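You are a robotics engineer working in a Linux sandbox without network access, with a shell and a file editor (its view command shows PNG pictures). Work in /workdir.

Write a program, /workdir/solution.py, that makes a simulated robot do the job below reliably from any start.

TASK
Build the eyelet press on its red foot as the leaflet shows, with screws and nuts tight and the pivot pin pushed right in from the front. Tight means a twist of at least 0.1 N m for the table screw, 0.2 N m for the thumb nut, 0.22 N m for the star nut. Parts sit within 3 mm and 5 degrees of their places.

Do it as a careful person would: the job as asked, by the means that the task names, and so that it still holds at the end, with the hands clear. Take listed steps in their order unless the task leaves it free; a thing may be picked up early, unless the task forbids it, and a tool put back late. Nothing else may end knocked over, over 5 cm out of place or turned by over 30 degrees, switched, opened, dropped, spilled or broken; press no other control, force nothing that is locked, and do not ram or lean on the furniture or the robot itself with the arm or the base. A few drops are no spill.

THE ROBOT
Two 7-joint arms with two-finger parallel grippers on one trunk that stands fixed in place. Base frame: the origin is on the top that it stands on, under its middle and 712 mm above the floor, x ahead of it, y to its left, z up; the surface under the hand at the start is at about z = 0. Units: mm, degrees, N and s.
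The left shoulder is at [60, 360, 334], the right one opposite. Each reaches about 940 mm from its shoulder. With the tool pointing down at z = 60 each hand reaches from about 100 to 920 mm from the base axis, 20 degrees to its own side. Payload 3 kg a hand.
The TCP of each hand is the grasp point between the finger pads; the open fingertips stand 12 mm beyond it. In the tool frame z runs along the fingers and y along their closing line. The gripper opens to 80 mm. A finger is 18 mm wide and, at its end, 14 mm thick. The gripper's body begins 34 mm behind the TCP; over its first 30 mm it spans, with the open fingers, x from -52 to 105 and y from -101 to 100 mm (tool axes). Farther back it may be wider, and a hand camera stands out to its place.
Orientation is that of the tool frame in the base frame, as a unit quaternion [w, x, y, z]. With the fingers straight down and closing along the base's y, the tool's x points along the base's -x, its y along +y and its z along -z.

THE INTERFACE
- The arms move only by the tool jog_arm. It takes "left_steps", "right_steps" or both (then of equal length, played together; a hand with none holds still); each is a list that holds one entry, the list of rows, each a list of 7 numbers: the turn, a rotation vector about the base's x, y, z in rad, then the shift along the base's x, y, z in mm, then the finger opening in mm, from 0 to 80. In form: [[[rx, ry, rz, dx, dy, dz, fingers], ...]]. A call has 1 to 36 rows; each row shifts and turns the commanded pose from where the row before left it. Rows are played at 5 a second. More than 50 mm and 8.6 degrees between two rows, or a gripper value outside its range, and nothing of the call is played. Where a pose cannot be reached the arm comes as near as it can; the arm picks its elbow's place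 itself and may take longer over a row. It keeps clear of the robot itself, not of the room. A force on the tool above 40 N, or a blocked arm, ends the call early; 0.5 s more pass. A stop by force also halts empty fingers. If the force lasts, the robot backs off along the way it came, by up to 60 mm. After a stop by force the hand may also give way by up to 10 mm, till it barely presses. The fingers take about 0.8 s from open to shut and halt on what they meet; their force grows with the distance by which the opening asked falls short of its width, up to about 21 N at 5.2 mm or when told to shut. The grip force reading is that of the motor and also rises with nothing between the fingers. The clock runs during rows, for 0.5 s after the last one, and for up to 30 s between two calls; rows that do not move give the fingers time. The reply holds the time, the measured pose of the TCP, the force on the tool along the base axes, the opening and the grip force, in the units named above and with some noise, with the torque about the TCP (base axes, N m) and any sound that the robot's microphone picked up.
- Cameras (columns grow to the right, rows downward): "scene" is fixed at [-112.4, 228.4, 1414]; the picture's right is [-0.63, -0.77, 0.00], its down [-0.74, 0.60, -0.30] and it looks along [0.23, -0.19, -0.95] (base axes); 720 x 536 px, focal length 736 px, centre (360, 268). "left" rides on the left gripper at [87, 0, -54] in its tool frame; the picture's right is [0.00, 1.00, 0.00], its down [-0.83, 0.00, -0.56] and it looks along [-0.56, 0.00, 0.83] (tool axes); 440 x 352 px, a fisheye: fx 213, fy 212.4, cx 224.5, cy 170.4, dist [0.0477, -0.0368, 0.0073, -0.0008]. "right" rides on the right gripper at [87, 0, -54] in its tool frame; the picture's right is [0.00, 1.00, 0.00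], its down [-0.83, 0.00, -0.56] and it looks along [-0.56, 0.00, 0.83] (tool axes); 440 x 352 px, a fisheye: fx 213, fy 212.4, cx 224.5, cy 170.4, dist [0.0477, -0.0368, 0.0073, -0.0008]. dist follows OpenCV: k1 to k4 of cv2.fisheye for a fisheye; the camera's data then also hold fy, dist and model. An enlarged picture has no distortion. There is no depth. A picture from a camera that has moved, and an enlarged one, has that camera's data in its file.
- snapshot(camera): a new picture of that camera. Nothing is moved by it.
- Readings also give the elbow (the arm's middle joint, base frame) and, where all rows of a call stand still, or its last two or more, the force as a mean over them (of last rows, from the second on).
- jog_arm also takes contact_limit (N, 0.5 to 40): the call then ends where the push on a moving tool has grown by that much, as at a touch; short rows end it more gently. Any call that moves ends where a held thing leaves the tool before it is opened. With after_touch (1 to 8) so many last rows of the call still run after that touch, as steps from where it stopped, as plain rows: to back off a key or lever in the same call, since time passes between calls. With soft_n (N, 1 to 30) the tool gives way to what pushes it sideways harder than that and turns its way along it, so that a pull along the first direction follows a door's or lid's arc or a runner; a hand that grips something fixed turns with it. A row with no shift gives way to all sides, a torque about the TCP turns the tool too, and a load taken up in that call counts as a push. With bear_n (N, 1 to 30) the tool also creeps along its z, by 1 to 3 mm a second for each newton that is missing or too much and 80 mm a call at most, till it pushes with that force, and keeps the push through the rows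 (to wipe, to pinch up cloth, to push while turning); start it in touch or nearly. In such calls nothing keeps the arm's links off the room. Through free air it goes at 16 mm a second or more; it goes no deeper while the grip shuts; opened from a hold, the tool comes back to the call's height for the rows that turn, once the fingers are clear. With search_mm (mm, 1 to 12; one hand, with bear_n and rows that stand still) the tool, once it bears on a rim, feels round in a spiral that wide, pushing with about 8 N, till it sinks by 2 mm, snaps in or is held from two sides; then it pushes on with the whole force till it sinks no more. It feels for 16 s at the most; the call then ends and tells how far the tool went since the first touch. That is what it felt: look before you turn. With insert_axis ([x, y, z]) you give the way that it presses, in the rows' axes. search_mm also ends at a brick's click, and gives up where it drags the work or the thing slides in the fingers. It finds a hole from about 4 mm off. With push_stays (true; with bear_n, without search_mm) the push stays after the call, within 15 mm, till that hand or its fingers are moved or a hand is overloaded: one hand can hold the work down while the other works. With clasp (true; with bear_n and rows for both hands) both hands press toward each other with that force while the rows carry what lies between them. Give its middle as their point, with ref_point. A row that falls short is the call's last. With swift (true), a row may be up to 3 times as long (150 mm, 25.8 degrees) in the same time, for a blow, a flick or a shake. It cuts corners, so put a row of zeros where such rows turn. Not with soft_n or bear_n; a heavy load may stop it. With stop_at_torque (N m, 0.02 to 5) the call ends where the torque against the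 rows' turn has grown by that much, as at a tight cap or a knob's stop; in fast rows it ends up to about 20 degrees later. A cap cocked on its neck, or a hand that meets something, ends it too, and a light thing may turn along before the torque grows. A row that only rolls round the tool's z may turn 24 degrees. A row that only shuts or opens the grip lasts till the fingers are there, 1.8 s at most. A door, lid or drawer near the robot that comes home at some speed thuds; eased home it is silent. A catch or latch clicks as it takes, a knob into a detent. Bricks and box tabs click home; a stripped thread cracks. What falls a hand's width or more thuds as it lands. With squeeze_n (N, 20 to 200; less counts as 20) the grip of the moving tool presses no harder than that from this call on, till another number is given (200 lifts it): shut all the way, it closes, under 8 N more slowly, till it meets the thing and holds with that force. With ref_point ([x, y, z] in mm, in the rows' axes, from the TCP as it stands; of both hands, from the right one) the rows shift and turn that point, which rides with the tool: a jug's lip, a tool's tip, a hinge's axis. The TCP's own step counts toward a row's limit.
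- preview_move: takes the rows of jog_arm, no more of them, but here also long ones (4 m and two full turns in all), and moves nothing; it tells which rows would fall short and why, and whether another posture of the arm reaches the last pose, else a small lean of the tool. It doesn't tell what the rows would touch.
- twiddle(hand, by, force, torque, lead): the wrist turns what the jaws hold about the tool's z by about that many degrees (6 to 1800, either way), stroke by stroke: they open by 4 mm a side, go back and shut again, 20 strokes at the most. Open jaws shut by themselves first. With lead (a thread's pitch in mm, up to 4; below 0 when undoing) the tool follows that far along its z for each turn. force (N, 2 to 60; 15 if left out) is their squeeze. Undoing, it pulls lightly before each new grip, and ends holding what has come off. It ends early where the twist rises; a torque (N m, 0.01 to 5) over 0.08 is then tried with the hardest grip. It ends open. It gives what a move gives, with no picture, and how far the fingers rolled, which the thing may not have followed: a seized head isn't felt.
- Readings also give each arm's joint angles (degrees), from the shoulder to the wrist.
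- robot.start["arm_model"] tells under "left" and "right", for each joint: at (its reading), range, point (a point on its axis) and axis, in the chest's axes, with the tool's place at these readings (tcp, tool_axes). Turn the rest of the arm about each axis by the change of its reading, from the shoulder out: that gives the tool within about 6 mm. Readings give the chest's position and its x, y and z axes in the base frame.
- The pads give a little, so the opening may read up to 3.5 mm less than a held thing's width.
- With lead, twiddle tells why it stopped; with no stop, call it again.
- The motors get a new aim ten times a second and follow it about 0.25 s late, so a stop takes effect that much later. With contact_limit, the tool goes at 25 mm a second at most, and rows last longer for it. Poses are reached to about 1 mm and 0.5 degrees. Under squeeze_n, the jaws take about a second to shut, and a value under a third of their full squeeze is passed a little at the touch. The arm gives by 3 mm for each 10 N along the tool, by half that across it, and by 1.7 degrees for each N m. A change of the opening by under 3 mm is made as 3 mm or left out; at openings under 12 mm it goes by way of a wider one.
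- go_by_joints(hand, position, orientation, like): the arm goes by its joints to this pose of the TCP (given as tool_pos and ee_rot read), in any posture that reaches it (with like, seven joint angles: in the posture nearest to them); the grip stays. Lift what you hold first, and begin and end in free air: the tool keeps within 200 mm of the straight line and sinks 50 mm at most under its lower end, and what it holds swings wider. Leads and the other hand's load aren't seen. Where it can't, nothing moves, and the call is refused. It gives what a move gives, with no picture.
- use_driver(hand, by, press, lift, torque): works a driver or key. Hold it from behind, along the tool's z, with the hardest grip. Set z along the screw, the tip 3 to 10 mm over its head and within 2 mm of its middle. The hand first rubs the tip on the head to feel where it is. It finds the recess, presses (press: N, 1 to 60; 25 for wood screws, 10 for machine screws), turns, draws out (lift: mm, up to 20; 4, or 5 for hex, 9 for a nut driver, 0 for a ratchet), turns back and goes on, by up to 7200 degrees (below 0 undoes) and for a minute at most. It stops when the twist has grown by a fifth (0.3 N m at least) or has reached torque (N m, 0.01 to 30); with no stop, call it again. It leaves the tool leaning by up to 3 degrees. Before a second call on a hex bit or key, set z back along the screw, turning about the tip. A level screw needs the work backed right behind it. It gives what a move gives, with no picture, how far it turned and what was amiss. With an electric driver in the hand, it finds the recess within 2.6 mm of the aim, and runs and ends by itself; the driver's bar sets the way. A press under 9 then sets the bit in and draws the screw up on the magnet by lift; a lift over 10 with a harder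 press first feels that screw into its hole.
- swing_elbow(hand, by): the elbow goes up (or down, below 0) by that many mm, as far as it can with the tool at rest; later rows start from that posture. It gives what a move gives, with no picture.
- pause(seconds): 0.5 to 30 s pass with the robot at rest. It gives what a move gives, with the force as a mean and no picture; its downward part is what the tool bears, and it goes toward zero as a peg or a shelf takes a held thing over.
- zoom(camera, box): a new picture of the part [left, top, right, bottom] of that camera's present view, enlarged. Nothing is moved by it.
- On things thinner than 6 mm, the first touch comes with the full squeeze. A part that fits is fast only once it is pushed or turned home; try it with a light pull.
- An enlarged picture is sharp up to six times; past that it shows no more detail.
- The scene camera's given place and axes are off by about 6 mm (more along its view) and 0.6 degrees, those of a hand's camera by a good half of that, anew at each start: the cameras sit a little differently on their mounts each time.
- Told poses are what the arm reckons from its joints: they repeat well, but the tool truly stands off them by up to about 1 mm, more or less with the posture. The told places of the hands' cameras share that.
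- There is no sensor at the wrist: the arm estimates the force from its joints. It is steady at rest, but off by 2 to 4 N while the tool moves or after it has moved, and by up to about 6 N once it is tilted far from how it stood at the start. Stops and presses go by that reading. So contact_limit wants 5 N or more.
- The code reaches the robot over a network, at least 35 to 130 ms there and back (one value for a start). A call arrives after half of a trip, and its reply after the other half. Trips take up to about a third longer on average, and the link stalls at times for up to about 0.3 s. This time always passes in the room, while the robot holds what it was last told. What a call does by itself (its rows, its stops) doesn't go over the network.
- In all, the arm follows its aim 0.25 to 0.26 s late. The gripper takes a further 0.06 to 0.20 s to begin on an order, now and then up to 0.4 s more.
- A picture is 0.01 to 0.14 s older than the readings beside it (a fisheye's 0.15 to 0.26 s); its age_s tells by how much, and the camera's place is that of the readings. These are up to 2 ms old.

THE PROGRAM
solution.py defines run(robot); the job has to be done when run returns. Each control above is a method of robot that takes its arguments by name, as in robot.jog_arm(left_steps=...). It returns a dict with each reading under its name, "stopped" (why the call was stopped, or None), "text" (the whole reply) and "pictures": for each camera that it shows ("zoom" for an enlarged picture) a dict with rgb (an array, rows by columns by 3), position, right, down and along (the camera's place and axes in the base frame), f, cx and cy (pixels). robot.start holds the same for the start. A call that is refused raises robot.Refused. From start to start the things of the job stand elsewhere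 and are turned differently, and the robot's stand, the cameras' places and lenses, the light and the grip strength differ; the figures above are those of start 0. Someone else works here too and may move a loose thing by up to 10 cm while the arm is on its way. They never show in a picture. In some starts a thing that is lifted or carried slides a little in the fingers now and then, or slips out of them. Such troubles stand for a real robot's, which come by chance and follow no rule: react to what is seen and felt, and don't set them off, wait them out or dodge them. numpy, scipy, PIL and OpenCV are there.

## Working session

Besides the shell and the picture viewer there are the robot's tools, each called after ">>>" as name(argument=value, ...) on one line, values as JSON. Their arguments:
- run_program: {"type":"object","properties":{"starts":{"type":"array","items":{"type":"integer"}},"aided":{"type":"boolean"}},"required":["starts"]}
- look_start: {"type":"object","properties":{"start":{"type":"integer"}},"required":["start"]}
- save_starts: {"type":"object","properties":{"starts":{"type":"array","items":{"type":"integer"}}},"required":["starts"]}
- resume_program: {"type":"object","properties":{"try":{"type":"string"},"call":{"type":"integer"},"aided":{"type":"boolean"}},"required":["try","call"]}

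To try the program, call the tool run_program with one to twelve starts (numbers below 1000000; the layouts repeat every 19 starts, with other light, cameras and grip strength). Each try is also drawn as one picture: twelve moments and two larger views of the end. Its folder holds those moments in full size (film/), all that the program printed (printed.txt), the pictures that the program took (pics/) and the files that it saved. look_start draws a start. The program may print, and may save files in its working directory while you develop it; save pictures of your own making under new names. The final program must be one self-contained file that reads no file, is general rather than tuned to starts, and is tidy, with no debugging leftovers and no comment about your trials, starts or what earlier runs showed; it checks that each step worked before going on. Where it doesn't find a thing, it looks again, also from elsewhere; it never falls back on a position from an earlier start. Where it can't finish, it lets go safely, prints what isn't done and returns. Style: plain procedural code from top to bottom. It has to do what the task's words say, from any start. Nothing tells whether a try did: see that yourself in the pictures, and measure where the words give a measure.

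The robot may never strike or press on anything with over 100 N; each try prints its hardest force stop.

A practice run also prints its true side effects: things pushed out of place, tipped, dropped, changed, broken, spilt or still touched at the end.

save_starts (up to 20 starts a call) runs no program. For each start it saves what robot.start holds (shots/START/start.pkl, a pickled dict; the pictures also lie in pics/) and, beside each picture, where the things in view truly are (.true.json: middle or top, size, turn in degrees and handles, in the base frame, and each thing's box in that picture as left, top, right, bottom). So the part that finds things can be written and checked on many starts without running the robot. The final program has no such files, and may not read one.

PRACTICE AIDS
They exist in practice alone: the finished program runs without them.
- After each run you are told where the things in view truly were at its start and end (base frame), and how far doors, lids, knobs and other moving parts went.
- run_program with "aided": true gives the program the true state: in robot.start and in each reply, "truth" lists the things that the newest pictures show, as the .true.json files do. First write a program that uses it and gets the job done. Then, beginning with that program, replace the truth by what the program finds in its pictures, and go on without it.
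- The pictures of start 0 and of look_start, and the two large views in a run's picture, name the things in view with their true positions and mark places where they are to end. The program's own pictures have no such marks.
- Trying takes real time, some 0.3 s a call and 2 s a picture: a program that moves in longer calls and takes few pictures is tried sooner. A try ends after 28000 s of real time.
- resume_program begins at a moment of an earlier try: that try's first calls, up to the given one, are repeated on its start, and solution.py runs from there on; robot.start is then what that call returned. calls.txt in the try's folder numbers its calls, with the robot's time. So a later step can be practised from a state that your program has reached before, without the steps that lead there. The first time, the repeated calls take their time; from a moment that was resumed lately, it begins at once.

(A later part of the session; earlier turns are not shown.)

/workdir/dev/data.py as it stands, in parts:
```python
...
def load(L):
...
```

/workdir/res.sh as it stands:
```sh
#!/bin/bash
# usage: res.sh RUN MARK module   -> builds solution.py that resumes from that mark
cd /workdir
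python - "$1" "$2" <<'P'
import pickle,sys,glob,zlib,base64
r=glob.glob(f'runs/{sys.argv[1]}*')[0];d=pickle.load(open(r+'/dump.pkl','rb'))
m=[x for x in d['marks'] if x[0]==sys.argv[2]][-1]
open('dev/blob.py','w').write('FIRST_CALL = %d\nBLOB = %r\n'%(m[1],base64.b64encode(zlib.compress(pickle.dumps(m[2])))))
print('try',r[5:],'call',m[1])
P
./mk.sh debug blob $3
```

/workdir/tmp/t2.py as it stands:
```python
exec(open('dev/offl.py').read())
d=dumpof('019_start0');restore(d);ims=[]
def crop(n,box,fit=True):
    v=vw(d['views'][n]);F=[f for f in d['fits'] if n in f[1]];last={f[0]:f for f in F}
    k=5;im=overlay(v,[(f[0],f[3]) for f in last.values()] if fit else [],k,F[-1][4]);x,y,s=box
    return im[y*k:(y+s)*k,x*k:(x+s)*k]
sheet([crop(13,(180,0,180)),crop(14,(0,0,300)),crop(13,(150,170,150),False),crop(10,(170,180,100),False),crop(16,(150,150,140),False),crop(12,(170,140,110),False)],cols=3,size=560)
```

```bash
cd /workdir && cat dev/survey.py dev/drive.py
```

```text
LOOSE = ['tray', 'driver', 'table', 'anvil', 'guide', 'thumb', 'tube', 'arm', 'spring', 'collar', 'star', 'lever']
TRAY_PLACES = dict(screw1=frame((-73.2, 52, 8)), screw2=frame((-30, 52, 8)), ram=frame((72.1, 52, 8)), pin=frame((69.75, -56, 20)))
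CELLS = [np.array([x, y, 0.]) for x in (110, 330, 550) for y in range(-770, 700, 220)]
HIGH = 425.


def begin(robot):
    state.update(robot=robot, reading=dict(robot.start), lens={}, mount={}, whites={}, things={}, placed=[], homes={},
                 trail={}, held={}, width={}, opening=dict(left=80., right=80.), plans={}, tried=None, failed=[],
                 done=set(), surveys=0, chance=np.random.default_rng(0))
    for camera in (*HANDS, 'scene'):
        picture = ask('snapshot', camera=camera)['pictures'][camera]
        place = inv(tool(camera) if camera in HANDS else np.eye(4)) @ camera_pose(picture)
        state['lens'][camera], state['mount'][camera], state['whites'][camera] = dict(picture, place=place), np.eye(4), []
    for hand in HANDS:
        glide(hand, raised(tool(hand), 520 - tool(hand)[2, 3]))


def visit(hand, pose, floor=100.):
    """Takes the tool to a pose in free air, if it can get there."""
    around = surroundings(state['things'], other_arm(hand), floor)
    joints = posture_for(hand, [pose], around, carried_balls(hand), read(hand, 'joint angles'))[1]
    if joints is None or clearance(hand, joints[None], around, carried_balls(hand))[0] < 15:
        return False
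    travel(hand, joints, floor)
    jog(hand, [STILL] * 2)
    return True


def park(hand, floor=100.):
    options = rests(hand)
    if np.abs(options - read(hand, 'joint angles')).max(1).min() > 12:
        travel(hand, options[0], floor)


def overview(camera):
    """Pictures of the top from where the camera is: close ones for the parts and wide ones for the tall things."""
    eye = ((tool(camera) if camera in HANDS else np.eye(4)) @ state['lens'][camera]['place'])[:3, 3]
    close = [look(camera, cell, 185) for cell in CELLS if np.linalg.norm((cell - eye)[:2]) < .8 * eye[2]]
    wide = [look(camera, (480, y, 130), 400) for y in (-150, 300)]
    return [view for view in close if view], [view for view in wide if view]


def survey():
    """Pictures of the whole top from high above, each time from other places."""
    floor = 100. if 'fan' in state['things'] and 'leaflet' in state['things'] else HIGH
    taken, (x, aside, tilt) = [], ((340, 0, 20), (250, -90, 12), (430, 90, 28))[state['surveys'] % 3]
    state['surveys'] += 1
    for hand in HANDS:
        park(hand, floor)
    taken.append(overview('scene'))
    for hand, places in (('left', (290, 20)), ('right', (-190, -480))):
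        for y in places:
            if visit(hand, frame((x, y + aside, 520), 0, tilt) @ FLIP, floor):
                taken.append(overview(hand))
        park(hand, floor)
    return sum((close for close, _ in taken), []), sum((wide for _, wide in taken), [])


def calibrate(camera, views, loose):
    """Fits the camera's mount, and within the given looseness the foot's place, to pictures of the foot."""
    foot, mount, sightings = state['things']['foot'], state['mount'][camera], []
    for view in views:
        middle = dict(view, aim=carry(foot, (50, 0, 0)))
        guesses = suggest(middle, 36, [('foot', LEVEL, yaw_of(foot) + np.array([-2, 0, 2]))], 1.5)
        if guesses:
            pose, score, _ = settle('foot', max(guesses, key=lambda guess: guess[0])[2], [view], (4, 6, .6, 3), (12, 8, 5, 3))
            if score > .3:
                sightings.append((screened(view, 'foot', pose, all_things()), inv(eye_of(view)) @ pose))
    if len(sightings) < .6 * len(views) or not sightings:
        return False
    views = [view for view, _ in sightings]
    spread = np.r_[6, 6, 8, .6, .6, .6, loose, loose, loose / 3]

    def placed(x):
        return [inv(view['told'] @ mount @ nudge(x[:6])) @ foot @ nudge([x[6], x[7], 0, 0, 0, x[8]]) for view in views]

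    def misses(x):
        marks = [[0, -40, 20], [0, 40, 20], [117, 0, 20], [117, 0, 100]]
        return np.r_[np.ravel([carry(a, marks) - carry(b, marks) for a, (_, b) in zip(placed(x), sightings)]), x / spread]
    x = least_squares(misses, np.zeros(9), loss='soft_l1').x
    x += fit(MODELS['foot'], views, lambda more: placed(x + more), spread / 2, (8, 5, 4, 3, 2, 2))
    state['mount'][camera], state['things']['foot'] = mount @ nudge(x[:6]), foot @ nudge([x[6], x[7], 0, 0, 0, x[8]])
    return True


def calibrate_hand(hand):
    park(OTHER[hand])
    views, foot = [], state['things']['foot']
    for turn, height in ((0, 170), (90, 250), (180, 170), (270, 250)):
        for more, higher in ((0, 0), (30, 0), (-30, 0), (0, 90), (45, 90), (-45, 90)):
            if visit(hand, foot @ frame((40, -10, height + higher), turn + more) @ FLIP):
                views += [look(hand, carry(foot, (x, 0, 20)), 75) for x in (0, 100)]
                break
    views = [view for view in views if view]
    if len(views) < 4 or not calibrate(hand, views, 8):
        raise Trouble(f'the {hand} camera could not be set by the foot')


def find_standing(names, views):
    """Finds things that stand the right way up; the tray brings the small parts that are kept in it."""
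    things = state['things']
    missing = find(names, views, 120)
    for name in names:
        if name not in [*missing, *LYING]:
            things[name][2, 3] = 0 if name == 'tray' else level_at(things[name][:3, 3], without(things, name))
    if 'tray' in names and 'tray' in things:
        things.update({name: things['tray'] @ place for name, place in without(TRAY_PLACES, *state['homes']).items()})
    return missing


def take_stock(_):
    """Finds everything on the top and sets the cameras by the foot."""
    close, wide, missing, things = [], [], ['foot', 'leaflet', 'fan'], state['things']
    for _ in range(3):
        if missing:
            more_close, more_wide = survey()
            close, wide = close + more_close, wide + more_wide
            missing = (find([name for name in missing if name == 'foot'], more_close, 120, slack=7)
                       + find([name for name in missing if name != 'foot'], wide, 330, step=6, slack=7))
    if missing:
        raise Trouble('not found: ' + ', '.join(missing))
    things['foot'][2, 3] = 0
    for hand in HANDS:
        calibrate_hand(hand)
    if not calibrate('scene', best_views(things['foot'], [view for view in close if view['camera'] == 'scene'], 'foot'), .01):
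        close = [view for view in close if view['camera'] != 'scene']
    for name, yaws in (('leaflet', [0]), ('fan', range(-10, 11, 5))):
        guesses = [things[name] @ frame((-35, 0, 0), yaw) @ frame((35, 0, 0)) for yaw in yaws]
        fits = [settle(name, guess, wide, (10, .1, .01, 3), (8, 5, 3, 2), 1.5) for guess in guesses]
        things[name] = max(fits, key=lambda row: row[1])[0]
    missing = find_standing(LOOSE, close)
    for _ in range(2):
        missing = missing and find_standing(missing, survey()[0])
    state['first seen'] = dict(things)


def close_views(name, pose, count=2, margin=15):
    """Pictures of a thing's place from several sides, taken by a free hand from as near as it gets."""
    views, middle = [], ball_of(name, pose)[:3]
    hands = sorted(set(HANDS) - set(state['held']), key=lambda hand: np.linalg.norm(SHOULDER[hand] - middle))
    for height, hand, yaw in product((140, 220, 340), hands, (0, 120, 240, 60, 180, 300)):
        if len(views) < count:
            park(OTHER[hand])
            if visit(hand, frame(middle + height * UP, yaw) @ FLIP):
                views += regard(hand, name, pose, margin)
    return views


def ways_to_rest(name, level=0):
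    """Rows of the name, a pose in which the thing may rest on this level, and the yaws in which it is looked for."""
    rows = UPRIGHT[kind(name)][:1]
    for tilt, roll in FALLEN.get(kind(name), ()):
        step = 360 if tilt == 180 and kind(name) in AXES else 4 if ball_of(name, LEVEL)[3] > 40 else 10
        rows.append((grounded(name, frame(tilt=tilt, roll=roll)), range(0, 360, step)))
    return [(name, raised(pose, level), yaws) for pose, yaws in rows]


def levelled(name, pose):
    """The pose of a round thing, spun about its axis so that the fingers would close on it along a level line."""
    axis = AXES.get(kind(name))
    spins = [pose] if axis is None else [pose @ nudge([0, 0, 0, *angle * np.eye(3)[axis]]) for angle in range(360)]
    return max(spins, key=lambda spun: spun[2, 0 if axis == 2 else 2])


def examine(name, place, hints):
    """Searches round a place from near by, for the thing resting in any way or leaning. Gives rows of a score and a pose."""
    views, things, rows = close_views(name, place, 3, 40), all_things(), []
    middle = ball_of(name, place)[:3]
    levels = {level_at(middle + [*shift, 0], things) for shift in [(0, 0), *disc(70, sides=8)]}
    poses = [pose for pose in hints if np.linalg.norm((ball_of(name, pose)[:3] - middle)[:2]) < 50]
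    for level in levels:
        poses += [pose for _, _, pose in candidates(ways_to_rest(name, level), views, 45, 1.5, 0, 6)]
    for pose in poses if views else ():
        for doubt, spread in ((0, (2, 1, .01, 3)), (.05, (4, 8, 10, 6))):
            seen, score, sight = settle(name, pose, views, spread, things=things)
            rows.append((score * min(1, sight) - doubt, seen))
    return rows


def search(name, views):
    """Finds a lost thing, however it lies: the views suggest places, and a hand looks at these from near by."""
    hints = list(state['trail'].get(name, []))
    if name in SEATS and SEATS[name][0] in ['foot', *state['placed']]:
        hints += [raised(seat_of(name), height) for height in np.arange(0, SEATS[name][2] + 4, 7)]
    likely = [(score - (np.linalg.norm((pose - hints[0])[:2, 3]) / 3000 if name in state['trail'] else 0), pose)
              for score, _, pose in candidates(ways_to_rest(name), views, 120, count=10)]
    places = [pose for score, pose in sorted(likely, key=first, reverse=True) if score > .1]
    rows, been = [(.27, None)], []
    for place in [*places[:2], *hints, *places[2:]]:
        middle = ball_of(name, place)[:2]
        if max(rows, key=first)[0] < .42 and len(been) < 6 and all(np.linalg.norm(middle - other) > 30 for other in been):
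            been.append(middle)
            rows += examine(name, place, hints)
    pose = max(rows, key=first)[1]
    if pose is not None:
        state['things'][name] = levelled(name, pose)


def forget(name):
    """Notes that a thing is no longer where it was."""
    state['trail'][name] = [state['things'].pop(name)]


def refresh():
    """Looks over the whole top again, and searches for the things that are not where they were noted."""
    views, things = survey()[0], state['things']
    for name in LOOSE:
        seen = name in things and name not in state['placed'] and best_views(things[name], views, name)
        if seen:
            _, score, sight = settle(name, things[name], seen, (1, .1, .01, 1), slack=1.5)
            if sight > .5 and score < .75 * SURE.get(name, .4):
                forget(name)
    if 'tray' not in things:
        find_standing(['tray'], views)
    for name in ['driver', *SEATS]:
        if name not in all_things():
            search(name, views)
REAR, TIP_DOWN = frame((-80, 0, 0), tilt=90), frame((0, 0, 101), tilt=90)
SCREW_TWIST = .45


def upright(grip):
    return grip[2, 2] < -.995


def leaves_rear_free(grip):
    return upright(grip) and hands_gap((grip, 33), (REAR, 33)) > 5


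def from_behind(hand):
    return state['held'][hand][1][2, 0] > .9


def get_driver():
    """Gives the hand that holds the driver from behind."""
    hand = holder('driver') or fetch('driver', [], suits=leaves_rear_free)
    if not from_behind(hand):
        mark('held driver')
        state['first grip'] = inv(state['held'][hand][1]), state['width'][hand]
        hand_over(hand, REAR, 33)
        mark('passed driver')
    return holder('driver')


def shaft_end(views):
    """The pixel at which the driver ends, from the edges that stay put in pictures with different backgrounds."""
    slopes = [sum(dot(slope, slope) for slope in (cv2.Sobel(view['tone'], cv2.CV_32F, *order) for order in ((1, 0), (0, 1))))
              / (4 * view['grain']) ** 2 for view in views]
    lasting = np.sqrt(np.sort(slopes, axis=0)[1])
    for least in (7, 10, 14, 5):
        mask = cv2.morphologyEx(np.uint8(lasting > least), cv2.MORPH_CLOSE, np.ones((1, 25)))
        count, labels, stats, _ = cv2.connectedComponentsWithStats(cv2.morphologyEx(mask, cv2.MORPH_OPEN, np.ones((41, 15))))
        if count > 1:
            rows, columns = np.nonzero(labels == 1 + stats[1:, cv2.CC_STAT_AREA].argmax())
            end = columns[rows < rows.min() + 20]
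            if 4.5 < len(end) / 20 * 245 / views[0]['f'] < 8.3:
                return np.array([np.median(end) + .5, rows.min() + 2])
    raise Trouble('the tip of the driver is not to be seen')


def see_tip(hand):
    """Sees how the driver, held from behind, leans in the fingers."""
    start, views, length = tool(hand), [], np.linalg.norm(carry(state['held'][hand][1], (101, 0, 0)))
    for shift in disc(30, sides=5):
        glide(hand, start @ frame((*shift, 0)), contact_limit=10)
        views += pictures(hand, carry(tool(hand), (0, 0, 181)), 55)
    eye = state['lens'][hand]['place'] @ state['mount'][hand]
    ray = unit(eye[:3, :3] @ np.r_[(shaft_end(views) - views[0]['centre']) / views[0]['f'], 1])
    ahead = -ray @ eye[:3, 3]
    tip = eye[:3, 3] + ray * (ahead + np.sqrt(length ** 2 + ahead ** 2 - eye[:3, 3] @ eye[:3, 3]))
    log('TIP', views[-1]['n'], tip)
    state['held'][hand] = 'driver', nudge([0, 0, 0, *np.degrees(np.cross(UP, tip / length))]) @ frame((0, 0, length - 101), tilt=-90)


def touch_with_tip(hand, place, within):
    """Lowers the upright driver onto a place; gives how far above it the tip seems to have stopped."""
    target = seen_shift(hand, 'foot', place[:3, 3]) @ place @ TIP_DOWN @ inv(state['held'][hand][1])
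    careful(hand, raised(target, 22))
    careful(hand, raised(target, within))
    line_up(hand, raised(target, within), .4)
    advance(hand, -UP, 2 * within + 2, 6)
    return (tool(hand) - target)[2, 3]


def turn_driver(hand):
    """Presses the bit on a screw's head and turns it, till the twist has grown or the wrist has had its turn. Tells which."""
    before = read(hand, 'ft_torque')[2]
    jog(hand, [STILL] * 5, bear_n=10)
    idle, twists = (before + read(hand, 'ft_torque')[2]) / 2, [0, 0]
    while len(twists) < 22 and np.mean(twists[-2:]) < SCREW_TWIST:
        jog(hand, [[0, 0, -np.radians(5), 0, 0, 0]] * 2 + [STILL] * 2, bear_n=10)
        twists.append(read(hand, 'ft_torque')[2] - idle)
    log('   turns', np.array(twists), read(hand, 'width'))
    jog(hand, [[0, 0, np.radians(2.5), 0, 0, 2]] * 6)
    return np.mean(twists[-2:]) >= SCREW_TWIST


def drive(name):
    """Tightens a screw that has been run down: the bit turns on the head till it drops in and the twist has grown."""
    hand, foot, tight = get_driver(), state['things']['foot'], False
    head = foot @ frame((SEATS[name][1][0, 3], 0, 32))
    plan = bring(hand, [(0, head @ frame(yaw=yaw) @ TIP_DOWN) for yaw in ANY_WAY], [frame(roll=roll) for roll in range(0, 201, 50)], 40)
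    head = plan['place'] @ inv(TIP_DOWN)
    see_tip(hand)
    longer = touch_with_tip(hand, frame(carry(foot, (0, 16, 28)) - head[:3, 3]) @ head, 10)
    log('longer', longer)
    state['held'][hand] = 'driver', state['held'][hand][1] @ frame((longer, 0, 0))
    careful(hand, raised(tool(hand), 44), limit=20)
    for _ in range(3):
        if not tight:
            careful(hand, raised(head, 40) @ TIP_DOWN @ inv(state['held'][hand][1]))
            see_tip(hand)
            touch_with_tip(hand, head, 3.5)
            tight = turn_driver(hand)
            careful(hand, raised(tool(hand), 30), limit=20)
    careful(hand, raised(tool(hand), (plan['top'] - tool(hand))[2, 3]), 2)
    if not tight:
        raise Trouble(f'{name} did not get tight')


def put_back(name):
    """Lays the driver where it was taken from, or beside that place."""
    if name not in state['homes']:
        return
    home, others = state['homes'][name], cKDTree(points_of(without(state['things'], name)))
    strayed = (state['first seen'].get(name, home) - home)[:3, 3] * [1, 1, 0]
    home = frame(unit(strayed) * min(np.linalg.norm(strayed) / 2, 35)) @ home
    if name in state['things'] and alike(state['things'][name], home, 30, 15):
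        return
    places = [(np.hypot(*shift) / 3, frame((*shift, 0)) @ home) for shift in [(0, 0), *disc(30, sides=6), *disc(60, sides=8)]]
    goals = [(cost, place) for cost, place in places if others.query(points_of({name: place}))[0].min() > 3]
    goals.append((np.linalg.norm(strayed) / 3, state['homes'][name]))
    hand = holder(name) or fetch(name, goals)
    if from_behind(hand):
        hand_over(hand, *state['first grip'])
    try:
        set_down(holder(name), goals)
    except NoWay:
        set_down(holder(name), free_places(name, state['things']))
        set_down(fetch(name, goals), goals)
```

```bash
cd /workdir && cat dev/debug.py dev/e13.py dev/step.py dev/t2.py dev/drop.py; ls shots | head -3; python - <<'P'
import json,glob
f=sorted(glob.glob('/workdir/shots/*/pics/*scene.true.json'))[0]
d=json.load(open(f)); print(type(d), list(d)[:5]); 
for k,v in d.items(): print(k, str(v)[:900])
P
```

```text
# ---- development only ----
import pickle, time, functools, traceback, warnings; warnings.simplefilter("ignore")
np.set_printoptions(precision=2, suppress=True, linewidth=170)
LOG = open('log.txt', 'w'); VIEWS = []; T0 = time.time(); CALLS = [0]
def log(*a): print('[%d %.0fs]' % (CALLS[0], state.get('reading', {}).get('clock', 0)), *a, file=LOG, flush=True)
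def pp(T): return '(%.1f %.1f %.1f | %.1f %.1f %.1f)' % (*T[:3, 3], *Rotation.from_matrix(T[:3, :3]).as_euler('ZYX', degrees=True))
def short(a):
    if isinstance(a, np.ndarray): return pp(a) if a.shape == (4, 4) else str(a) if a.size < 9 else '<arr>'
    if isinstance(a, (list, tuple)): return '[' + ' '.join(short(x) for x in a) + ']' if len(a) < 9 else '<%d>' % len(a)
    if isinstance(a, dict) and 'grip' in a: return '<%s tilt %.0f cost %.0f %.0f wait %.0f at %s top %s>' % (a['hand'], np.degrees(np.arcsin(a['grip'][2, 0])), a['cost'], a.get('total', 0), a['wait'][0], pp(a['place'] @ a['grip'] @ FLIP), a['top'][:3, 3].round())
    if isinstance(a, dict): return '<view>' if 'tone' in a else '{' + ' '.join(f'{k}={short(v)}' for k, v in a.items()) + '}' if len(a) < 9 and 'tree' not in a else '<dict>'
    return '%.2f' % a if isinstance(a, float) else str(a)
def traced(*names):
    for n in names:
        def wrap(f):
            @functools.wraps(f)
            def g(*a, **k):
                t = time.process_time()
                try: r = f(*a, **k)
                except Exception as e: log(f.__name__, *map(short, a), 'RAISED', repr(e)); raise
                log(f.__name__, *map(short, a), short(k) if k else '', '->', short(r), 'cpu %.1f' % (time.process_time() - t)); return r
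            return g
        globals()[n] = wrap(globals()[n])
_ask, _make_view, _look = ask, make_view, look
def ask(control, **k):
    try: r = _ask(control, **k)
    except state['robot'].Refused as e: log('REFUSED', control, str(e)[:200]); raise
    CALLS[0] += 1
    extra = [l for l in r['text'].split('\n') if l and not l.startswith(('left_', 'right_', 'chest', 'clock', 'stops so far', 'left joints allow', 'right joints allow'))]
    if control != 'zoom' and control != 'snapshot' and (extra or r.get('stopped')): log('  >', control, ' / '.join(extra)[:400])
    return r
def make_view(camera, picture): return dict(_make_view(camera, picture), rgb=picture['rgb'])
def look(*a):
    v = _look(*a)
    if v:
        v['n'] = len(VIEWS); w = {k: x for k, x in v.items() if k not in ('tone', 'rgb')}
        VIEWS.append(dict(w, jpg=cv2.imencode('.webp', v['rgb'], [cv2.IMWRITE_WEBP_QUALITY, 97])[1], call=CALLS[0]))
    return v
def snapshot_state():
    s = {k: v for k, v in state.items() if k not in ('robot', 'reading', 'lens', 'rated')}
    s['lens'] = {c: {k: v for k, v in l.items() if k != 'rgb'} | dict(shape=l['rgb'].shape) for c, l in state['lens'].items()}
    return pickle.loads(pickle.dumps(s))
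MARKS = []
def mark(tag): MARKS.append((tag, CALLS[0], snapshot_state())); log('MARK', tag)
def finish():
    mark('end'); pickle.dump(dict(views=VIEWS, marks=MARKS, fits=FITS), open('dump.pkl', 'wb'))
    log('real %.0f cpu %.0f' % (time.time() - T0, time.process_time()))

_settle = settle
QUIET = [0]
def settle(name, pose, views, spread, *a, **k):
    r = _settle(name, pose, views, spread, *a, **k)
    if not QUIET[0]:
        d = difference(pose, r[0]); R = k['about'][:3, :3] if k.get('about') is not None else np.eye(3)
        log('   fit', name, [v.get('n') for v in views], 'hold' if k.get('about') is not None else '', 'd', d[3:] @ R, np.degrees(d[:3] @ R), 'score %.2f sight %.2f' % r[1:])
        FITS.append((name, [v.get('n') for v in views], pose, r[0], k.get('things') or all_things(), CALLS[0]))
    return r
FITS = []
_candidates = candidates
def candidates(*a, **k):
    QUIET[0] += 1
    try: r = _candidates(*a, **k)
    finally: QUIET[0] -= 1
    for n in dict.fromkeys(x[1] for x in r):
        R = [x for x in r if x[1] == n]
        log('   found', n, pp(R[0][2]), ' '.join('%.2f' % x[0] for x in R))
    return r
def resume(robot, blob):
    import base64, zlib
    CALLS[0] = FIRST_CALL
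    state.update(pickle.loads(zlib.decompress(base64.b64decode(blob))), robot=robot, reading=dict(robot.start))
    for l in state['lens'].values(): l['rgb'] = np.zeros(l['shape'], np.uint8)
_search = search
def search(name, views):
    mark('search ' + name)
    _search(name, views)
    log('RESULT', name, name in state['things'] and (pp(state['things'][name]), ball_of(name, state['things'][name])[:3]))
_examine = examine
def examine(name, place, hints):
    n = len(VIEWS); QUIET[0] += 1
    try: r = _examine(name, place, hints)
    finally: QUIET[0] -= 1
    r = sorted(r, key=first, reverse=True)
    log('EXAMINE', name, ball_of(name, place)[:3], 'views', n, len(VIEWS) - 1, *['%.2f %s' % (s, pp(p)) for s, p in r[:2]])
    if r: FITS.append((name, list(range(n, len(VIEWS))), place, r[0][1], all_things(), CALLS[0]))
    return r

traced('plan_move', 'take', 'bring', 'aim', 'push_home', 'set_down', 'make_room', 'slide', 'plan_slide', 'hand_over', 'refresh')
TN = dict(collar='clamp collar', table='press table', star='star nut', thumb='thumb nut', guide='edge guide')
def true_at(hand, name):
    r = ask('snapshot', camera=hand)
    t = [x for x in r['truth'] if x['name'] == TN[name]]
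    return np.array(t[0]['middle'], float) if t else np.full(3, np.nan)
def run(robot):
    resume(robot, BLOB)
    try:
        for name, hand, yaw in (('collar', 'right', -50), ('table', 'right', 0)):
            x, height, radius = PATCHES[name]
            for k, (tilt, rad, force, step) in enumerate([(40, radius, 8, 4), (40, -radius, 8, 4), (40, -radius, 16, 4), (40, -radius, 4, 4), (40, -radius, 8, 1.5), (55, -radius, 8, 4), (20, -radius, 8, 4), (3, 0, 8, 4)]):
                place = frame(state['things'][name][:3, 3], yaw)
                target = place @ frame((rad, 0, height), tilt=tilt) @ FLIP @ frame((9, 0, -12)); way = place[:3, 0] * (1 if k < 2 or k % 2 else -1)
                set_fingers(hand, 0)
                if k == 0:
                    park(OTHER[hand]); log(visit(hand, frame((40 * way[0], 40 * way[1], 140)) @ target))
                glide(hand, raised(target, 25), 10, contact_limit=10); line_up(hand, raised(target, 25), .5)
                p0 = true_at(hand, name)
                advance(hand, -UP, 26, 6); a = tool(hand)
                pressing = dict(bear_n=force, insert_axis=[0, 0, -1])
                jog(hand, [STILL] * 4, **pressing); b = tool(hand); fb = read(hand, 'ft_force')
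                jog(hand, [[0, 0, 0, *way * step]] * int(16 / step), **pressing); c = tool(hand); fc = read(hand, 'ft_force')
                careful(hand, raised(tool(hand), 30), 2, 20); e = tool(hand)
                p1 = true_at(hand, name)
                log('EXP', name, tilt, rad, force, step, 'dir', way @ place[:3, 0], *[((q - target)[:3, 3] @ place[:3, :3]).round(1) for q in (a, b, c, e)], 'f', fb @ place[:3, :3], fc @ place[:3, :3], 'moved', (p1 - p0) @ place[:3, :3])
                if np.isfinite(p1).all(): state['things'][name][:2, 3] = p1[:2]
            careful(hand, frame((30 * way[0], 30 * way[1], 120)) @ tool(hand))
    except Exception: log(traceback.format_exc()); print(traceback.format_exc()[-300:])
    finish()
ONLY = [i for i in range(23) if STEPS[i][0] not in (run_down, drive, put_back)]
_run, _begin = run, begin
def begin(robot):
    if 'BLOB' in globals(): resume(robot, BLOB)
    else: _begin(robot)
    state['done'] |= set(range(len(STEPS))) - set(globals().get('ONLY', range(99)))
def run(robot):
    try:
        _run(robot); print('END', steps_left())
    except Exception: log(traceback.format_exc()); print('FAILED', traceback.format_exc()[-300:])
    finish()
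DROPPED = {}
def maybe_drop(hand, phase):
    if hand not in state['held']: return
    name = state['held'][hand][0]
    if 'rng' not in DROPPED: DROPPED['rng'] = np.random.default_rng(int(abs(state['things']['foot'][0, 3]) * 1000))
    rng = DROPPED['rng']
    if name not in DROPPED: DROPPED[name] = rng.choice(['lift', 'over'], p=[.8, .2]) if name in DROPS and name not in state.get('dropped', []) else None
    return DROPPED[name] == phase and name
def do_drop(hand, name):
    DROPPED[name] = None; state.setdefault('dropped', []).append(name)
    log('DROP', name, pp(tool(hand) @ state['held'][hand][1]))
    v = DROPPED['rng'].normal(size=6) * [.03, .03, .03, 5, 5, 2]
    jog(hand, [[*v, state['width'][hand] + 6]] * 3 + [STILL] * 3); set_fingers(hand, 0)
    raise Blocked('dropped on purpose')
_go_out, _go_in = go_out, go_in
def go_out(plan):
    hand = plan['hand']; name = maybe_drop(hand, 'lift')
    if name:
        start = [tool(hand), *plan['corners']][-1]; careful(hand, start)
        careful(hand, frame(DROPPED['rng'].uniform(.15, 1) * (plan['top'] - start)[:3, 3]) @ start); do_drop(hand, name)
    _go_out(plan)
def go_in(plan, bend):
    hand = plan['hand']; name = maybe_drop(hand, 'over')
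    if name: do_drop(hand, name)
    _go_in(plan, bend)
DROPS = list(SEATS)
def work():
    tries, trouble, index = [0] * len(STEPS), None, 0
    while steps_left():
        try:
            if tries[index] >= 5 and index not in state['done']:
                if state['held'] and tries[index] > 7 or STEPS[index][1] in ('arm', 'tube', 'parts'): return
                if not state['held']: state['done'].add(index); state['things'][STEPS[index][1]] = frame((0, 0, -500)); state['placed'].append(STEPS[index][1]); SECURED_BY.pop(STEPS[index][1], 0); print('SKIPPED', STEPS[index][1]); log('SKIPPED')
            if sum(tries) > 50: return
            if trouble: recover(trouble, tries[index])
            trouble, index = None, steps_left()[0]
            action, name = STEPS[index]
            action(name); state['done'].add(index); mark(action.__name__ + ' ' + name)
        except (Trouble, state['robot'].Refused) as caught:
            trouble = caught; tries[index] += 1
            if 'purpose' not in str(trouble): print(f'{STEPS[index][1]}: {str(trouble)[:60]}')
            log('TROUBLE', STEPS[index][0].__name__, STEPS[index][1], trouble); mark('trouble')
0
1
10
<class 'dict'> ['time_s', 'things']
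time_s 0.0
things [{'name': 'press table', 'centre': [210.0, 265.0, 4.0], 'size': [80.0, 54.0, 8.0], 'yaw': 10.0, 'tilt': 0, 'foot_top_z': [0.0, 8.0], 'box': [216, 345, 264, 392]}, {'name': 'eyelet anvil', 'centre': [362.0, -200.0, 17.0], 'size': [20.0, 20.0, 34.0], 'yaw': 131.0, 'tilt': 0, 'foot_top_z': [0.0, 34.0], 'box': [372, 163, 382, 175]}, {'name': 'edge guide', 'centre': [218.0, 109.0, 9.0], 'size': [36.0, 48.0, 18.0], 'yaw': 87.0, 'tilt': 0, 'foot_top_z': [0.0, 18.0], 'box': [287, 299, 315, 330]}, {'name': 'spacer tube', 'centre': [340.0, 147.0, 30.0], 'size': [32.0, 32.0, 60.0], 'yaw': 178.0, 'tilt': 0, 'foot_top_z': [0.0, 60.0], 'box': [234, 263, 260, 292]}, {'name': 'press arm', 'centre': [91.0, 177.0, 39.0], 'size': [156.0, 34.0, 78.0], 'yaw': 126.0, 'tilt': 0, 'foot_top_z': [0.0, 78.0], 'box': [295, 346, 333, 429]}, {'name': 'clamp collar', 'centre': [397.0, 121.0, 4.0], 'size': [32.0, 32.0,
```

```bash
cd /workdir && sed -i "s/\['middle'\]/['centre']/" dev/e13.py && ./res.sh 038_start62 "take_stock parts" e13 && cat dev/plan.py
```

```text
try 038_start62 call 129
2345 /workdir/solution.py
BACK_WALL, SIDE_WALL_FROM_FAN, LEAST_SIDE_ROOM = 695., 440., 590.
ARM_MARGIN = 25.
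# How much wider than a thing the fingers open.
PLAY = 12.


def kind(name):
    return name.rstrip('12')


def model_of(name):
    return MODELS[kind(name)]


def seat_of(name):
    base, seat, _ = SEATS[name]
    return state['things'][base] @ seat


def ball_of(name, pose):
    return ball_round(carry(pose, model_of(name)['skin']))


def without(things, *names):
    return {name: pose for name, pose in things.items() if name not in names}


def points_of(things):
    return np.concatenate([np.zeros((0, 3))] + [carry(pose, model_of(name)['skin']) for name, pose in things.items()])


def grounded(name, pose):
    """The pose, shifted so that the thing rests on the top with its middle over the origin."""
    return frame(-np.r_[ball_of(name, pose)[:2], points_of({name: pose})[:, 2].min()]) @ pose


def level_at(point, things):
    """The height of the top at this place, or of the plate that lies there."""
    return max([0] + [things[name][2, 3] + height for name, height in (('tray', 8), ('foot', 20), ('table', 8))
                      if name in things and (MODELS[name]['planes'][0, :16] @ inv(things[name]) @ np.r_[point, 1]).max() < 0])


def thinned(points, gap):
    return points[np.unique(np.round(points / gap) @ [1, 1e3, 1e6], return_index=True)[1]]


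def surroundings(things, others, floor=0.):
    """What an arm keeps clear of: things, walls, a level below it, the stand and the given balls of the other arm."""
    side = state['things']['fan'][1, 3] + SIDE_WALL_FROM_FAN if 'fan' in state['things'] else LEAST_SIDE_ROOM
    points = points_of(things)
    return dict(points=points, tree=cKDTree(np.r_[thinned(points, 6), [[0, 0, -1e3]]], leafsize=32), side=side,
                floor=floor, others=np.r_[STAND, BERTHS, others])


def other_arm(hand):
    return robot_balls(OTHER[hand], read(OTHER[hand], 'joint angles'), carried_balls(OTHER[hand]), ARM_MARGIN)


def ball_gaps(these, those):
    """Least gap between each row's balls and the others."""
    squares = (dot(these[..., :3], these[..., :3])[..., None] + dot(those[..., :3], those[..., :3])[..., None, :]
               - 2 * these[..., :3] @ np.swapaxes(those[..., :3], -1, -2))
    return (np.sqrt(np.maximum(squares, 0)) - these[..., 3:] - those[..., None, :, 3]).min((-1, -2))


def room_gaps(balls, around):
    x, y, z, radius = np.moveaxis(balls, -1, 0)
    nearest = around['tree'].query(balls[..., :3], distance_upper_bound=105)[0]
    return (np.min([nearest, BACK_WALL - x, around['side'] - y, z - around['floor']], axis=0) - radius).min(-1)


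def clearance(hand, joints, around, carried=None):
    """The free space round the arm in each posture; the hand and its load count if their balls are given."""
    poses, links = arm_balls(hand, joints)
    grip = carry_balls(poses, hand_balls(60) if carried is None else carried)
    outer = np.concatenate([links[:, 7:], grip], 1)
    counted = links[:, 7:] if carried is None else outer
    return np.min([room_gaps(counted, around), ball_gaps(counted, around['others']),
                   ball_gaps(outer[:, 9:], links[:, :6]), np.full(len(poses), 40)], axis=0)


def load_balls(name, hold):
    points = thinned(carry(hold, model_of(name)['skin']), 12)
    return np.c_[points, np.full(len(points), 8)]


def carried_balls(hand):
    balls = hand_balls(float(read(hand, 'width')))
    return np.r_[balls, load_balls(*state['held'][hand])] if hand in state['held'] else balls


def box_gap(pose, opening, points, radii=0.):
    """The free space between the hand and points or balls, up to 15."""
    local, radii, gap = (points - pose[:3, 3]) @ pose[:3, :3], radii + np.zeros(len(points)), 15.
    near = (np.abs(local - [25, 0, -70]) - radii[:, None] < [100, 120, 105]).all(1)
    local, radii = local[near], radii[near]
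    local[:, 1] = np.abs(local[:, 1])
    for low, high in hand_boxes(opening) if len(local) else ():
        outside = np.maximum(np.maximum(low - local, local - high), 0)
        gap = min(gap, (np.sqrt(dot(outside, outside)) - radii).min())
    return gap


def hand_heights(pose, opening):
    """The height of each of the hand's boxes over the top."""
    return pose[2, 3] + (hand_boxes(opening) * [pose[2, 0], -abs(pose[2, 1]), pose[2, 2]]).min(1).sum(1)


def hand_gap(pose, opening, balls):
    """The free space between the hand and the balls or the top; what lies under the fingertips doesn't count."""
    heights = hand_heights(pose, opening)
    if heights.min() < .5:
        return 0.
    balls = balls[balls[:, 2] + balls[:, 3] > min(heights[0] - .5, heights[1:].min() - 6)]
    return min(heights[3:].min(), box_gap(pose, opening, balls[:, :3], balls[:, 3]))


def hands_gap(*grips):
    """The free space between two hands, each given by its pose and its width, while either comes or goes open."""
    grid, gap = np.array(list(product(*[np.linspace(0, 1, count) for count in (5, 13, 5)]))), 15.
    for ((pose, width), (other, wide)), back in product((grips, grips[::-1]), (0, 20, 50)):
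        points = np.concatenate([low + grid * (high - low) for low, high in hand_boxes(wide)])
        gap = gap and min(gap, box_gap(pose @ frame((0, 0, -back)), width + PLAY, carry(other, np.r_[points, points * [1, -1, 1]])))
    return gap


def awkwardness(hand, joints):
    level = np.abs(forward(hand, joints)[1]['axis4'][:, 2])
    return 12 * level ** 2 + (joints[:, 2] / 60) ** 2 + (np.maximum(0, 22 - joint_room(joints)) / 6) ** 2


def posture_for(hand, poses, around, carried=None, near=None):
    """The cost and the joint angles (at the first pose) of the best posture that follows the poses freely."""
    chain = inverse(hand, poses[0])
    if not len(chain):
        return np.inf, None
    cost = awkwardness(hand, chain) + (0 if near is None else np.abs(chain - near).max(1) / 60)
    keep = np.argsort(cost)[:24:2]
    starts = chain = chain[keep]
    cost, gap = cost[keep], clearance(hand, starts, around, carried)
    worst = np.zeros(len(starts))
    for pose in poses[1:]:
        options = inverse(hand, pose)
        if not len(options):
            return np.inf, None
        jumps = np.linalg.norm(chain[:, None] - options, axis=2)
        chain = options[jumps.argmin(1)]
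        worst = np.maximum(worst, awkwardness(hand, chain) + np.maximum(0, jumps.min(1) - 50) / 5)
        gap = np.minimum(gap, clearance(hand, chain, around))
    cost = np.where(gap > 2, cost + worst + ((40 - gap) / 12) ** 2 + 4 * np.maximum(0, 12 - gap), np.inf)
    return cost.min(), starts[cost.argmin()]


def route(hand, goal, around):
    """Postures from the present one to the goal with free straight ways between them."""
    start, carried, chance = read(hand, 'joint angles'), carried_balls(hand), state['chance']
    ends = clearance(hand, np.array([start, goal]), around, carried)
    nodes = np.array([start, goal])
    for spread in (0, 10, 20, 35, 50):
        extra = start + chance.uniform(-.1, 1.1, (8 * spread, 1)).clip(0, 1) * (goal - start)
        extra = extra + spread * (chance.normal(size=extra.shape) * [1, .6, .6, .8, .6, .8, 1] - [0, .5, 0, .3, 0, 0, 0])
        extra = extra[joint_room(extra) > 6]
        if len(extra):
            nodes = np.r_[nodes[:2], extra[clearance(hand, extra, around, carried) > 32]]
        lengths = np.linalg.norm((nodes[:, None] - nodes) * [1, 1, 1, 1, .5, .5, .3], axis=2) + 15
        free = set()
        for _ in range(120):
            before = dijkstra(lengths, indices=1, return_predecessors=True)[1]
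            if before[0] < 0:
                break
            order = [0]
            while order[-1] != 1:
                order.append(before[order[-1]])
            for a, b in zip(order, order[1:]):
                if (a, b) not in free:
                    way = between(nodes[a], nodes[b], 4)
                    need = np.min([np.full(len(way), 22), *[gap - 3 + .3 * np.linalg.norm(way - end, axis=1)
                                                           for gap, end in zip(ends, (start, goal))]], axis=0)
                    if (clearance(hand, way, around, carried) < need).any():
                        lengths[a, b] = lengths[b, a] = 0
                        break
                    free.add((a, b))
            else:
                return nodes[order[1:]]
    raise Blocked(f'no free way for the {hand} arm')


def go_by_joints(hand, start, end, halvings=2):
    """One straight stretch between postures. If it is refused, its halves are tried, and at last rows along it."""
    poses = forward(hand, between(start, end, 2))[0]
    try:
        stopped = ask('go_by_joints', hand=hand, position=poses[-1][:3, 3].tolist(), like=end.tolist(),
                      orientation=np.roll(Rotation.from_matrix(poses[-1][:3, :3]).as_quat(), 1).tolist())['stopped']
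    except state['robot'].Refused:
        sunk = forward(hand, start)[1]['elbow'][0, 2] - read(hand, 'elbow')[2]
        if sunk > 20:
            ask('swing_elbow', hand=hand, by=float(sunk))
        if halvings:
            go_by_joints(hand, start, (start + end) / 2, halvings - 1)
            return go_by_joints(hand, (start + end) / 2, end, halvings - 1)
        stopped = any(glide(hand, pose, 5, contact_limit=15) for pose in poses[::-4][::-1])
    if stopped or not alike(tool(hand), poses[-1], 15, 6):
        raise Blocked(f'the {hand} arm was stopped on its way')


def travel(hand, goal, floor=100.):
    """Takes the arm through free air to a posture."""
    state['plans'].pop(hand, None)
    floor = min(floor, (carry_balls(tool(hand)[None], carried_balls(hand))[0] @ [0, 0, 1, -1]).min() - 12)
    for stop in route(hand, goal, surroundings(state['things'], other_arm(hand), floor)):
        start = read(hand, 'joint angles')
        if np.abs(stop - start).max() > 1:
            postures = np.linspace(start, stop, 1 + int(np.ceil((np.abs(stop - start) / [45, 45, 50, 50, 70, 70, 150]).max())))
            for a, b in zip(postures, postures[1:]):
                go_by_joints(hand, a, b)


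def rests(hand):
    """Postures in which an arm waits, high and folded."""
    around = surroundings(state['things'], np.zeros((0, 4)))
    options = np.array([[-turn, -30, 0, 115, 0, 95, 0] for turn in (45, 80, 0, -30)], float)
    return options[clearance(hand, options, around, hand_balls(80)) > 30]
```

>>> resume_program(try="038_start62", call=129, aided=true)

```text
start 62: the program ran to its end; ended at 101 s after 4 calls; force stops 0; side effects: ep arm is still touched; picture: runs/039_start62/film.png
truly, at the start (base frame, mm): press table middle [133.0, 80.0, 4.0], turned -38.0 degrees; eyelet anvil middle [163.0, -253.0, 17.0], turned 130.0 degrees; edge guide middle [264.0, 71.0, 9.0], turned -4.0 degrees; spacer tube middle [360.0, 115.0, 30.0], turned -166.0 degrees; press arm middle [281.0, 250.0, 39.0], turned -88.0 degrees; clamp collar middle [160.0, 268.0, 4.0], turned -99.0 degrees; return spring middle [217.0, 253.0, 13.0], turned 66.0 degrees; press ram middle [408.0, -413.0, 52.0], turned -93.0 degrees; press lever middle [406.0, -141.0, 11.0], turned 92.0 degrees; pivot pin middle [312.0, -405.0, 20.0], turned -93.0 degrees; table screw middle [416.0, -269.0, 19.0], turned -93.0 degrees; table screw middle [414.0, -312.0, 19.0], turned -93.0 degrees; thumb nut middle [228.0, -227.0, 8.0], turned 34.0 degrees; star nut middle [224.0, -362.0, 8.0], turned -82.0 degrees; desk fan vanes middle [414.0, 344.0, 265.0], turned to 0.0 degrees (shut 0.0, open 180.0); desk fan plug middle [685.0, 130.0, 160.0], turned -90.0 degrees
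truly, at the end (base frame, mm): press table middle [133.0, 80.0, 4.0], turned -38.0 degrees; eyelet anvil middle [163.0, -253.0, 17.0], turned 130.0 degrees; edge guide middle [264.0, 71.0, 9.0], turned -4.0 degrees; spacer tube middle [360.0, 115.0, 30.0], turned -166.0 degrees; press arm middle [276.0, 271.0, 39.0], turned -85.0 degrees; clamp collar middle [160.0, 268.0, 4.0], turned -99.0 degrees; return spring middle [217.0, 253.0, 13.0], turned 66.0 degrees; press ram middle [408.0, -413.0, 52.0], turned -93.0 degrees; press lever middle [406.0, -141.0, 11.0], turned 92.0 degrees; pivot pin middle [312.0, -405.0, 20.0], turned -93.0 degrees; table screw middle [416.0, -269.0, 19.0], turned -93.0 degrees; table screw middle [414.0, -312.0, 19.0], turned -93.0 degrees; thumb nut middle [228.0, -227.0, 8.0], turned 34.0 degrees; star nut middle [224.0, -362.0, 8.0], turned -82.0 degrees; desk fan speed dial middle [386.0, 339.0, 47.0], turned to 0.0 degrees (shut 0.0, open 120.0); desk fan middle [455.0, 351.0, 200.0], turned -80.0 degrees
truly, parts that move: desk fan vanes turns from 0 (shut) to 180 (open) degrees: 0 at the start, 0 to 0 on the way, 0 at the end; desk fan speed dial turns from 0 (shut) to 120 (open) degrees: 0 at the start, 0 to 0 on the way, 0 at the end
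); line_up(hand, raised(target, 25), .5)
                                                           ~~~~~~~^^^^^^^^^^^^^^^^^^^^^^^^^^^^^^
  File "solution.py", line 666, in line_up
    raise Trouble('the hand met something while lining up')
<run_path>.Trouble: the hand met something while lining up
```

```bash
cd /workdir && cat runs/039_start62/log.txt | head -8 | cut -c1-250; for s in 57 59 62 64; do echo == $s; grep -n -B12 "\] slide " runs/038_start$s/log.txt | grep -v "plan_move\|plan_slide" | head -28 | cut -c1-330; done
```

```text
[130 80s] False
[132 100s]   > jog_arm stopped in row 5 (right hand): the force on the tool changed by as much as was asked; the commanded pose now lies on the row's line, as far along as the tool got
[133 101s]   > jog_arm stopped in row 4 (right hand): the force on the tool changed by as much as was asked; the commanded pose now lies on the row's line, as far along as the tool got
[133 101s] Traceback (most recent call last):
  File "solution.py", line 2333, in run
    glide(hand, raised(target, 25), 10, contact_limit=10); line_up(hand, raised(target, 25), .5)
                                                           ~~~~~~~^^^^^^^^^^^^^^^^^^^^^^^^^^^^^^
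  File "solution.py", line 666, in line_up
== 57
== 59
== 62
== 64
```

```bash
cd /workdir && cat tmp/plantest.py; cat dev/body.py; grep -l "\] slide " runs/*/log.txt
```

```text
exec(open('dev/offl.py').read())
LAY=pickle.load(open('tmp/layouts.pkl','rb'))
def colgap(T,op):
    local=(COLUMNS[:,:3]-T[:3,3])@T[:3,:3];local[:,1]=abs(local[:,1])
    return min((np.linalg.norm(np.maximum(np.maximum(lo-local,local-hi),0),axis=1)-COLUMNS[:,3]).min() for lo,hi in hand_boxes(op))
def desc(p):
    g=p['grip'];c=colgap(p['place']@g,p['width']+PLAY)
    return '%s%d:%.0f'%(p['hand'][0],round(np.degrees(np.arcsin(g[2,0]))),p.get('total',p['cost']))+('~' if abs((p['top']-p['bend'])[:2,3]).max()>1 else '')+('^' if p['corners'] else '')+(' col%.0f'%c if c<37 else '')
def take(n,p):
    ev.append((n,'take '+desc(p),p['total']));state['homes'].setdefault(n,th[n]);del th[n];state['held'][p['hand']]=n,inv(p['grip']);state['width'][p['hand']]=p['width']
def set_down(h,goals):
    n,hold=state['held'][h];p=reach(h,n,goals,inv(hold),state['width'][h],scenes_for(h,th),spare=2)
    if not p: raise Trouble('no set down '+n)
    del state['held'][h];th[n]=state['aside'][n]=p['place'];ev.append((n,'down (%.0f %.0f):%.0f'%(*p['place'][:2,3],p['cost']),p['cost']))
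def slide(n,p):
    th[n]=frame(p['place'][:3,0]*p['length'])@th[n];ev.append((n,'SLIDE %s to (%.0f %.0f)'%(desc(p),*th[n][:2,3]),99))
for arg in sys.argv[1:]:
    L,*only=arg.split(':');L=int(L)
    state.clear();state.update(things=dict(LAY[L]),held={},width={},homes={},aside={},placed=[],reading={h+'_joint angles':[-45,-30,0,115,0,95,0] for h in HANDS},failed=[]);th=state['things'];t=time.time();row=[]
    for act,n in STEPS:
        ev=[];t1=time.time()
        try:
            if only and n not in only and not(n=='screw1' and act is drive and 'driver' in only): pass
            elif act is mount:
                base,seat,entry=SEATS[n];moves=MOVES.get(n,[LEVEL])
                fetch(n,equals(n,seat_of(n)),moves,25 if n=='pin' else max(25,entry+6)-moves[0][2,3],upright if n in NUTS else None);state['held'].clear()
            elif act is clear_ground: act(n)
            elif act is drive and n=='screw1': fetch('driver',[],suits=leaves_rear_free)
            elif act is put_back:
                try: act(n)
                except Trouble as e: ev.append((n,str(e),99));set_down(holder(n),free_places(n,th));act(n)
        except Trouble as e: ev.append((n,'FAIL '+str(e),99));state['held'].clear()
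        if act is mount: th[n]=seat_of(n);state['placed'].append(n)
        if len(ev)>1 or ev and (ev[0][2]>30 or 'col' in ev[0][1] or '^' in ev[0][1]): row.append(', '.join(a+' '+b for a,b,_ in ev)+(' [%.0fs]'%(time.time()-t1) if time.time()-t1>40 else ''))
    print(L,'%.0fs'%(time.time()-t),' | '.join(row),flush=True)
def hand_boxes(opening):
    """The left half of a hand as boxes (low and high corners) in the tool frame: three of a finger, then the rest."""
    y = opening / 2
    return np.array([[[-10, y, -8], [10, y + 14, 12]], [[-10.5, y, -18], [10.5, y + 21, -8]],
                     [[-10.5, y, -34], [10.5, y + 27, -18]], [[-21, -102, -100], [21, 102, -33.3]],
                     [[-52, -17, -80], [-20, 17, -44]], [[20, -7, -100], [64, 7, -76]], [[64, -7, -95], [78, 7, -69]],
                     [[75, -15, -85], [107, 15, -47]], [[-44, -44, -160], [44, 44, -100]]])


def hand_balls(opening):
    y = opening / 2
    return np.array([*[[0, side * (y + 8), 2, 15] for side in (1, -1)], *[[0, side * (y + 13), -20, 20] for side in (1, -1)],
                     *[[0, place, height, 29] for place in (-82, -50, -17, 17, 50, 82) for height in (-53, -82)],
                     [-36, 0, -62, 28], [50, 0, -86, 20], [91, 0, -66, 28], [0, 0, -125, 52]])


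def carry_balls(poses, balls):
    placed = np.tile(np.asarray(balls, float), (len(poses), 1, 1))
    placed[..., :3] = placed[..., :3] @ poses[:, :3, :3].transpose(0, 2, 1) + poses[:, None, :3, 3]
    return placed


def arm_balls(hand, joints):
    """Tool poses, and balls (x, y, z, radius) that cover the links from the shoulder to the wrist."""
    poses, s = forward(hand, joints)
    shoulder, z = SHOULDER[hand] + 0 * s['top'], poses[:, :3, 2]
    balls = [(shoulder + way * s['axis2'], 82) for way in (-68, 0, 68)]
    balls += [(shoulder + way * s['upper'], 64) for way in (70, 140, 210, 270)]
    balls += [(s['elbow'] + way * s['axis4'], 64) for way in (-52, 0, 52)]
    balls += [(s['root'] + way * s['fore'] + aside * MIRROR[hand][0] * s['axis6'], radius) for way, aside, radius in
              ((60, 0, 64), (125, 5, 62), (190, 35, 56), (255, 66, 46), (320, 76, 46), (384, 76, 56), (384, 0, 58))]
    balls += [(s['knuckle'] + way * z, 54) for way in (-35, 10, 55)]
    return poses, np.stack([np.c_[centre, np.full(len(z), radius)] for centre, radius in balls], 1)


COLUMNS = np.array([[60 + x, side * 360, z, radius] for side in (1, -1) for x, z, radius in
                    ((0, 30, 80), (-70, 45, 94), (0, 110, 68), (0, 180, 66), (0, 250, 68))])
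STAND = np.array([*[[19 - .222 * z, 0, z, 28] for z in range(130, 800, 30)], *[[-130, y, 860, 90] for y in (-50, 50)],
                  [0, 0, 8, 46], [0, 0, 55, 36], *[[x, 0, 100, 36] for x in (-100, -65, -30, 5)], *COLUMNS])
# The robot keeps its hands some way off the arms' columns and the mast's clamp.
BERTHS = np.r_[COLUMNS + [0, 0, 0, 22], [[40, 0, 100, 26]]]


def robot_balls(hand, joints, carried, margin=0):
    poses, links = arm_balls(hand, joints)
    return np.r_[links[0] + [0, 0, 0, margin], carry_balls(poses, carried)[0]]
runs/036_start43/log.txt
runs/036_start45/log.txt
runs/036_start54/log.txt
```

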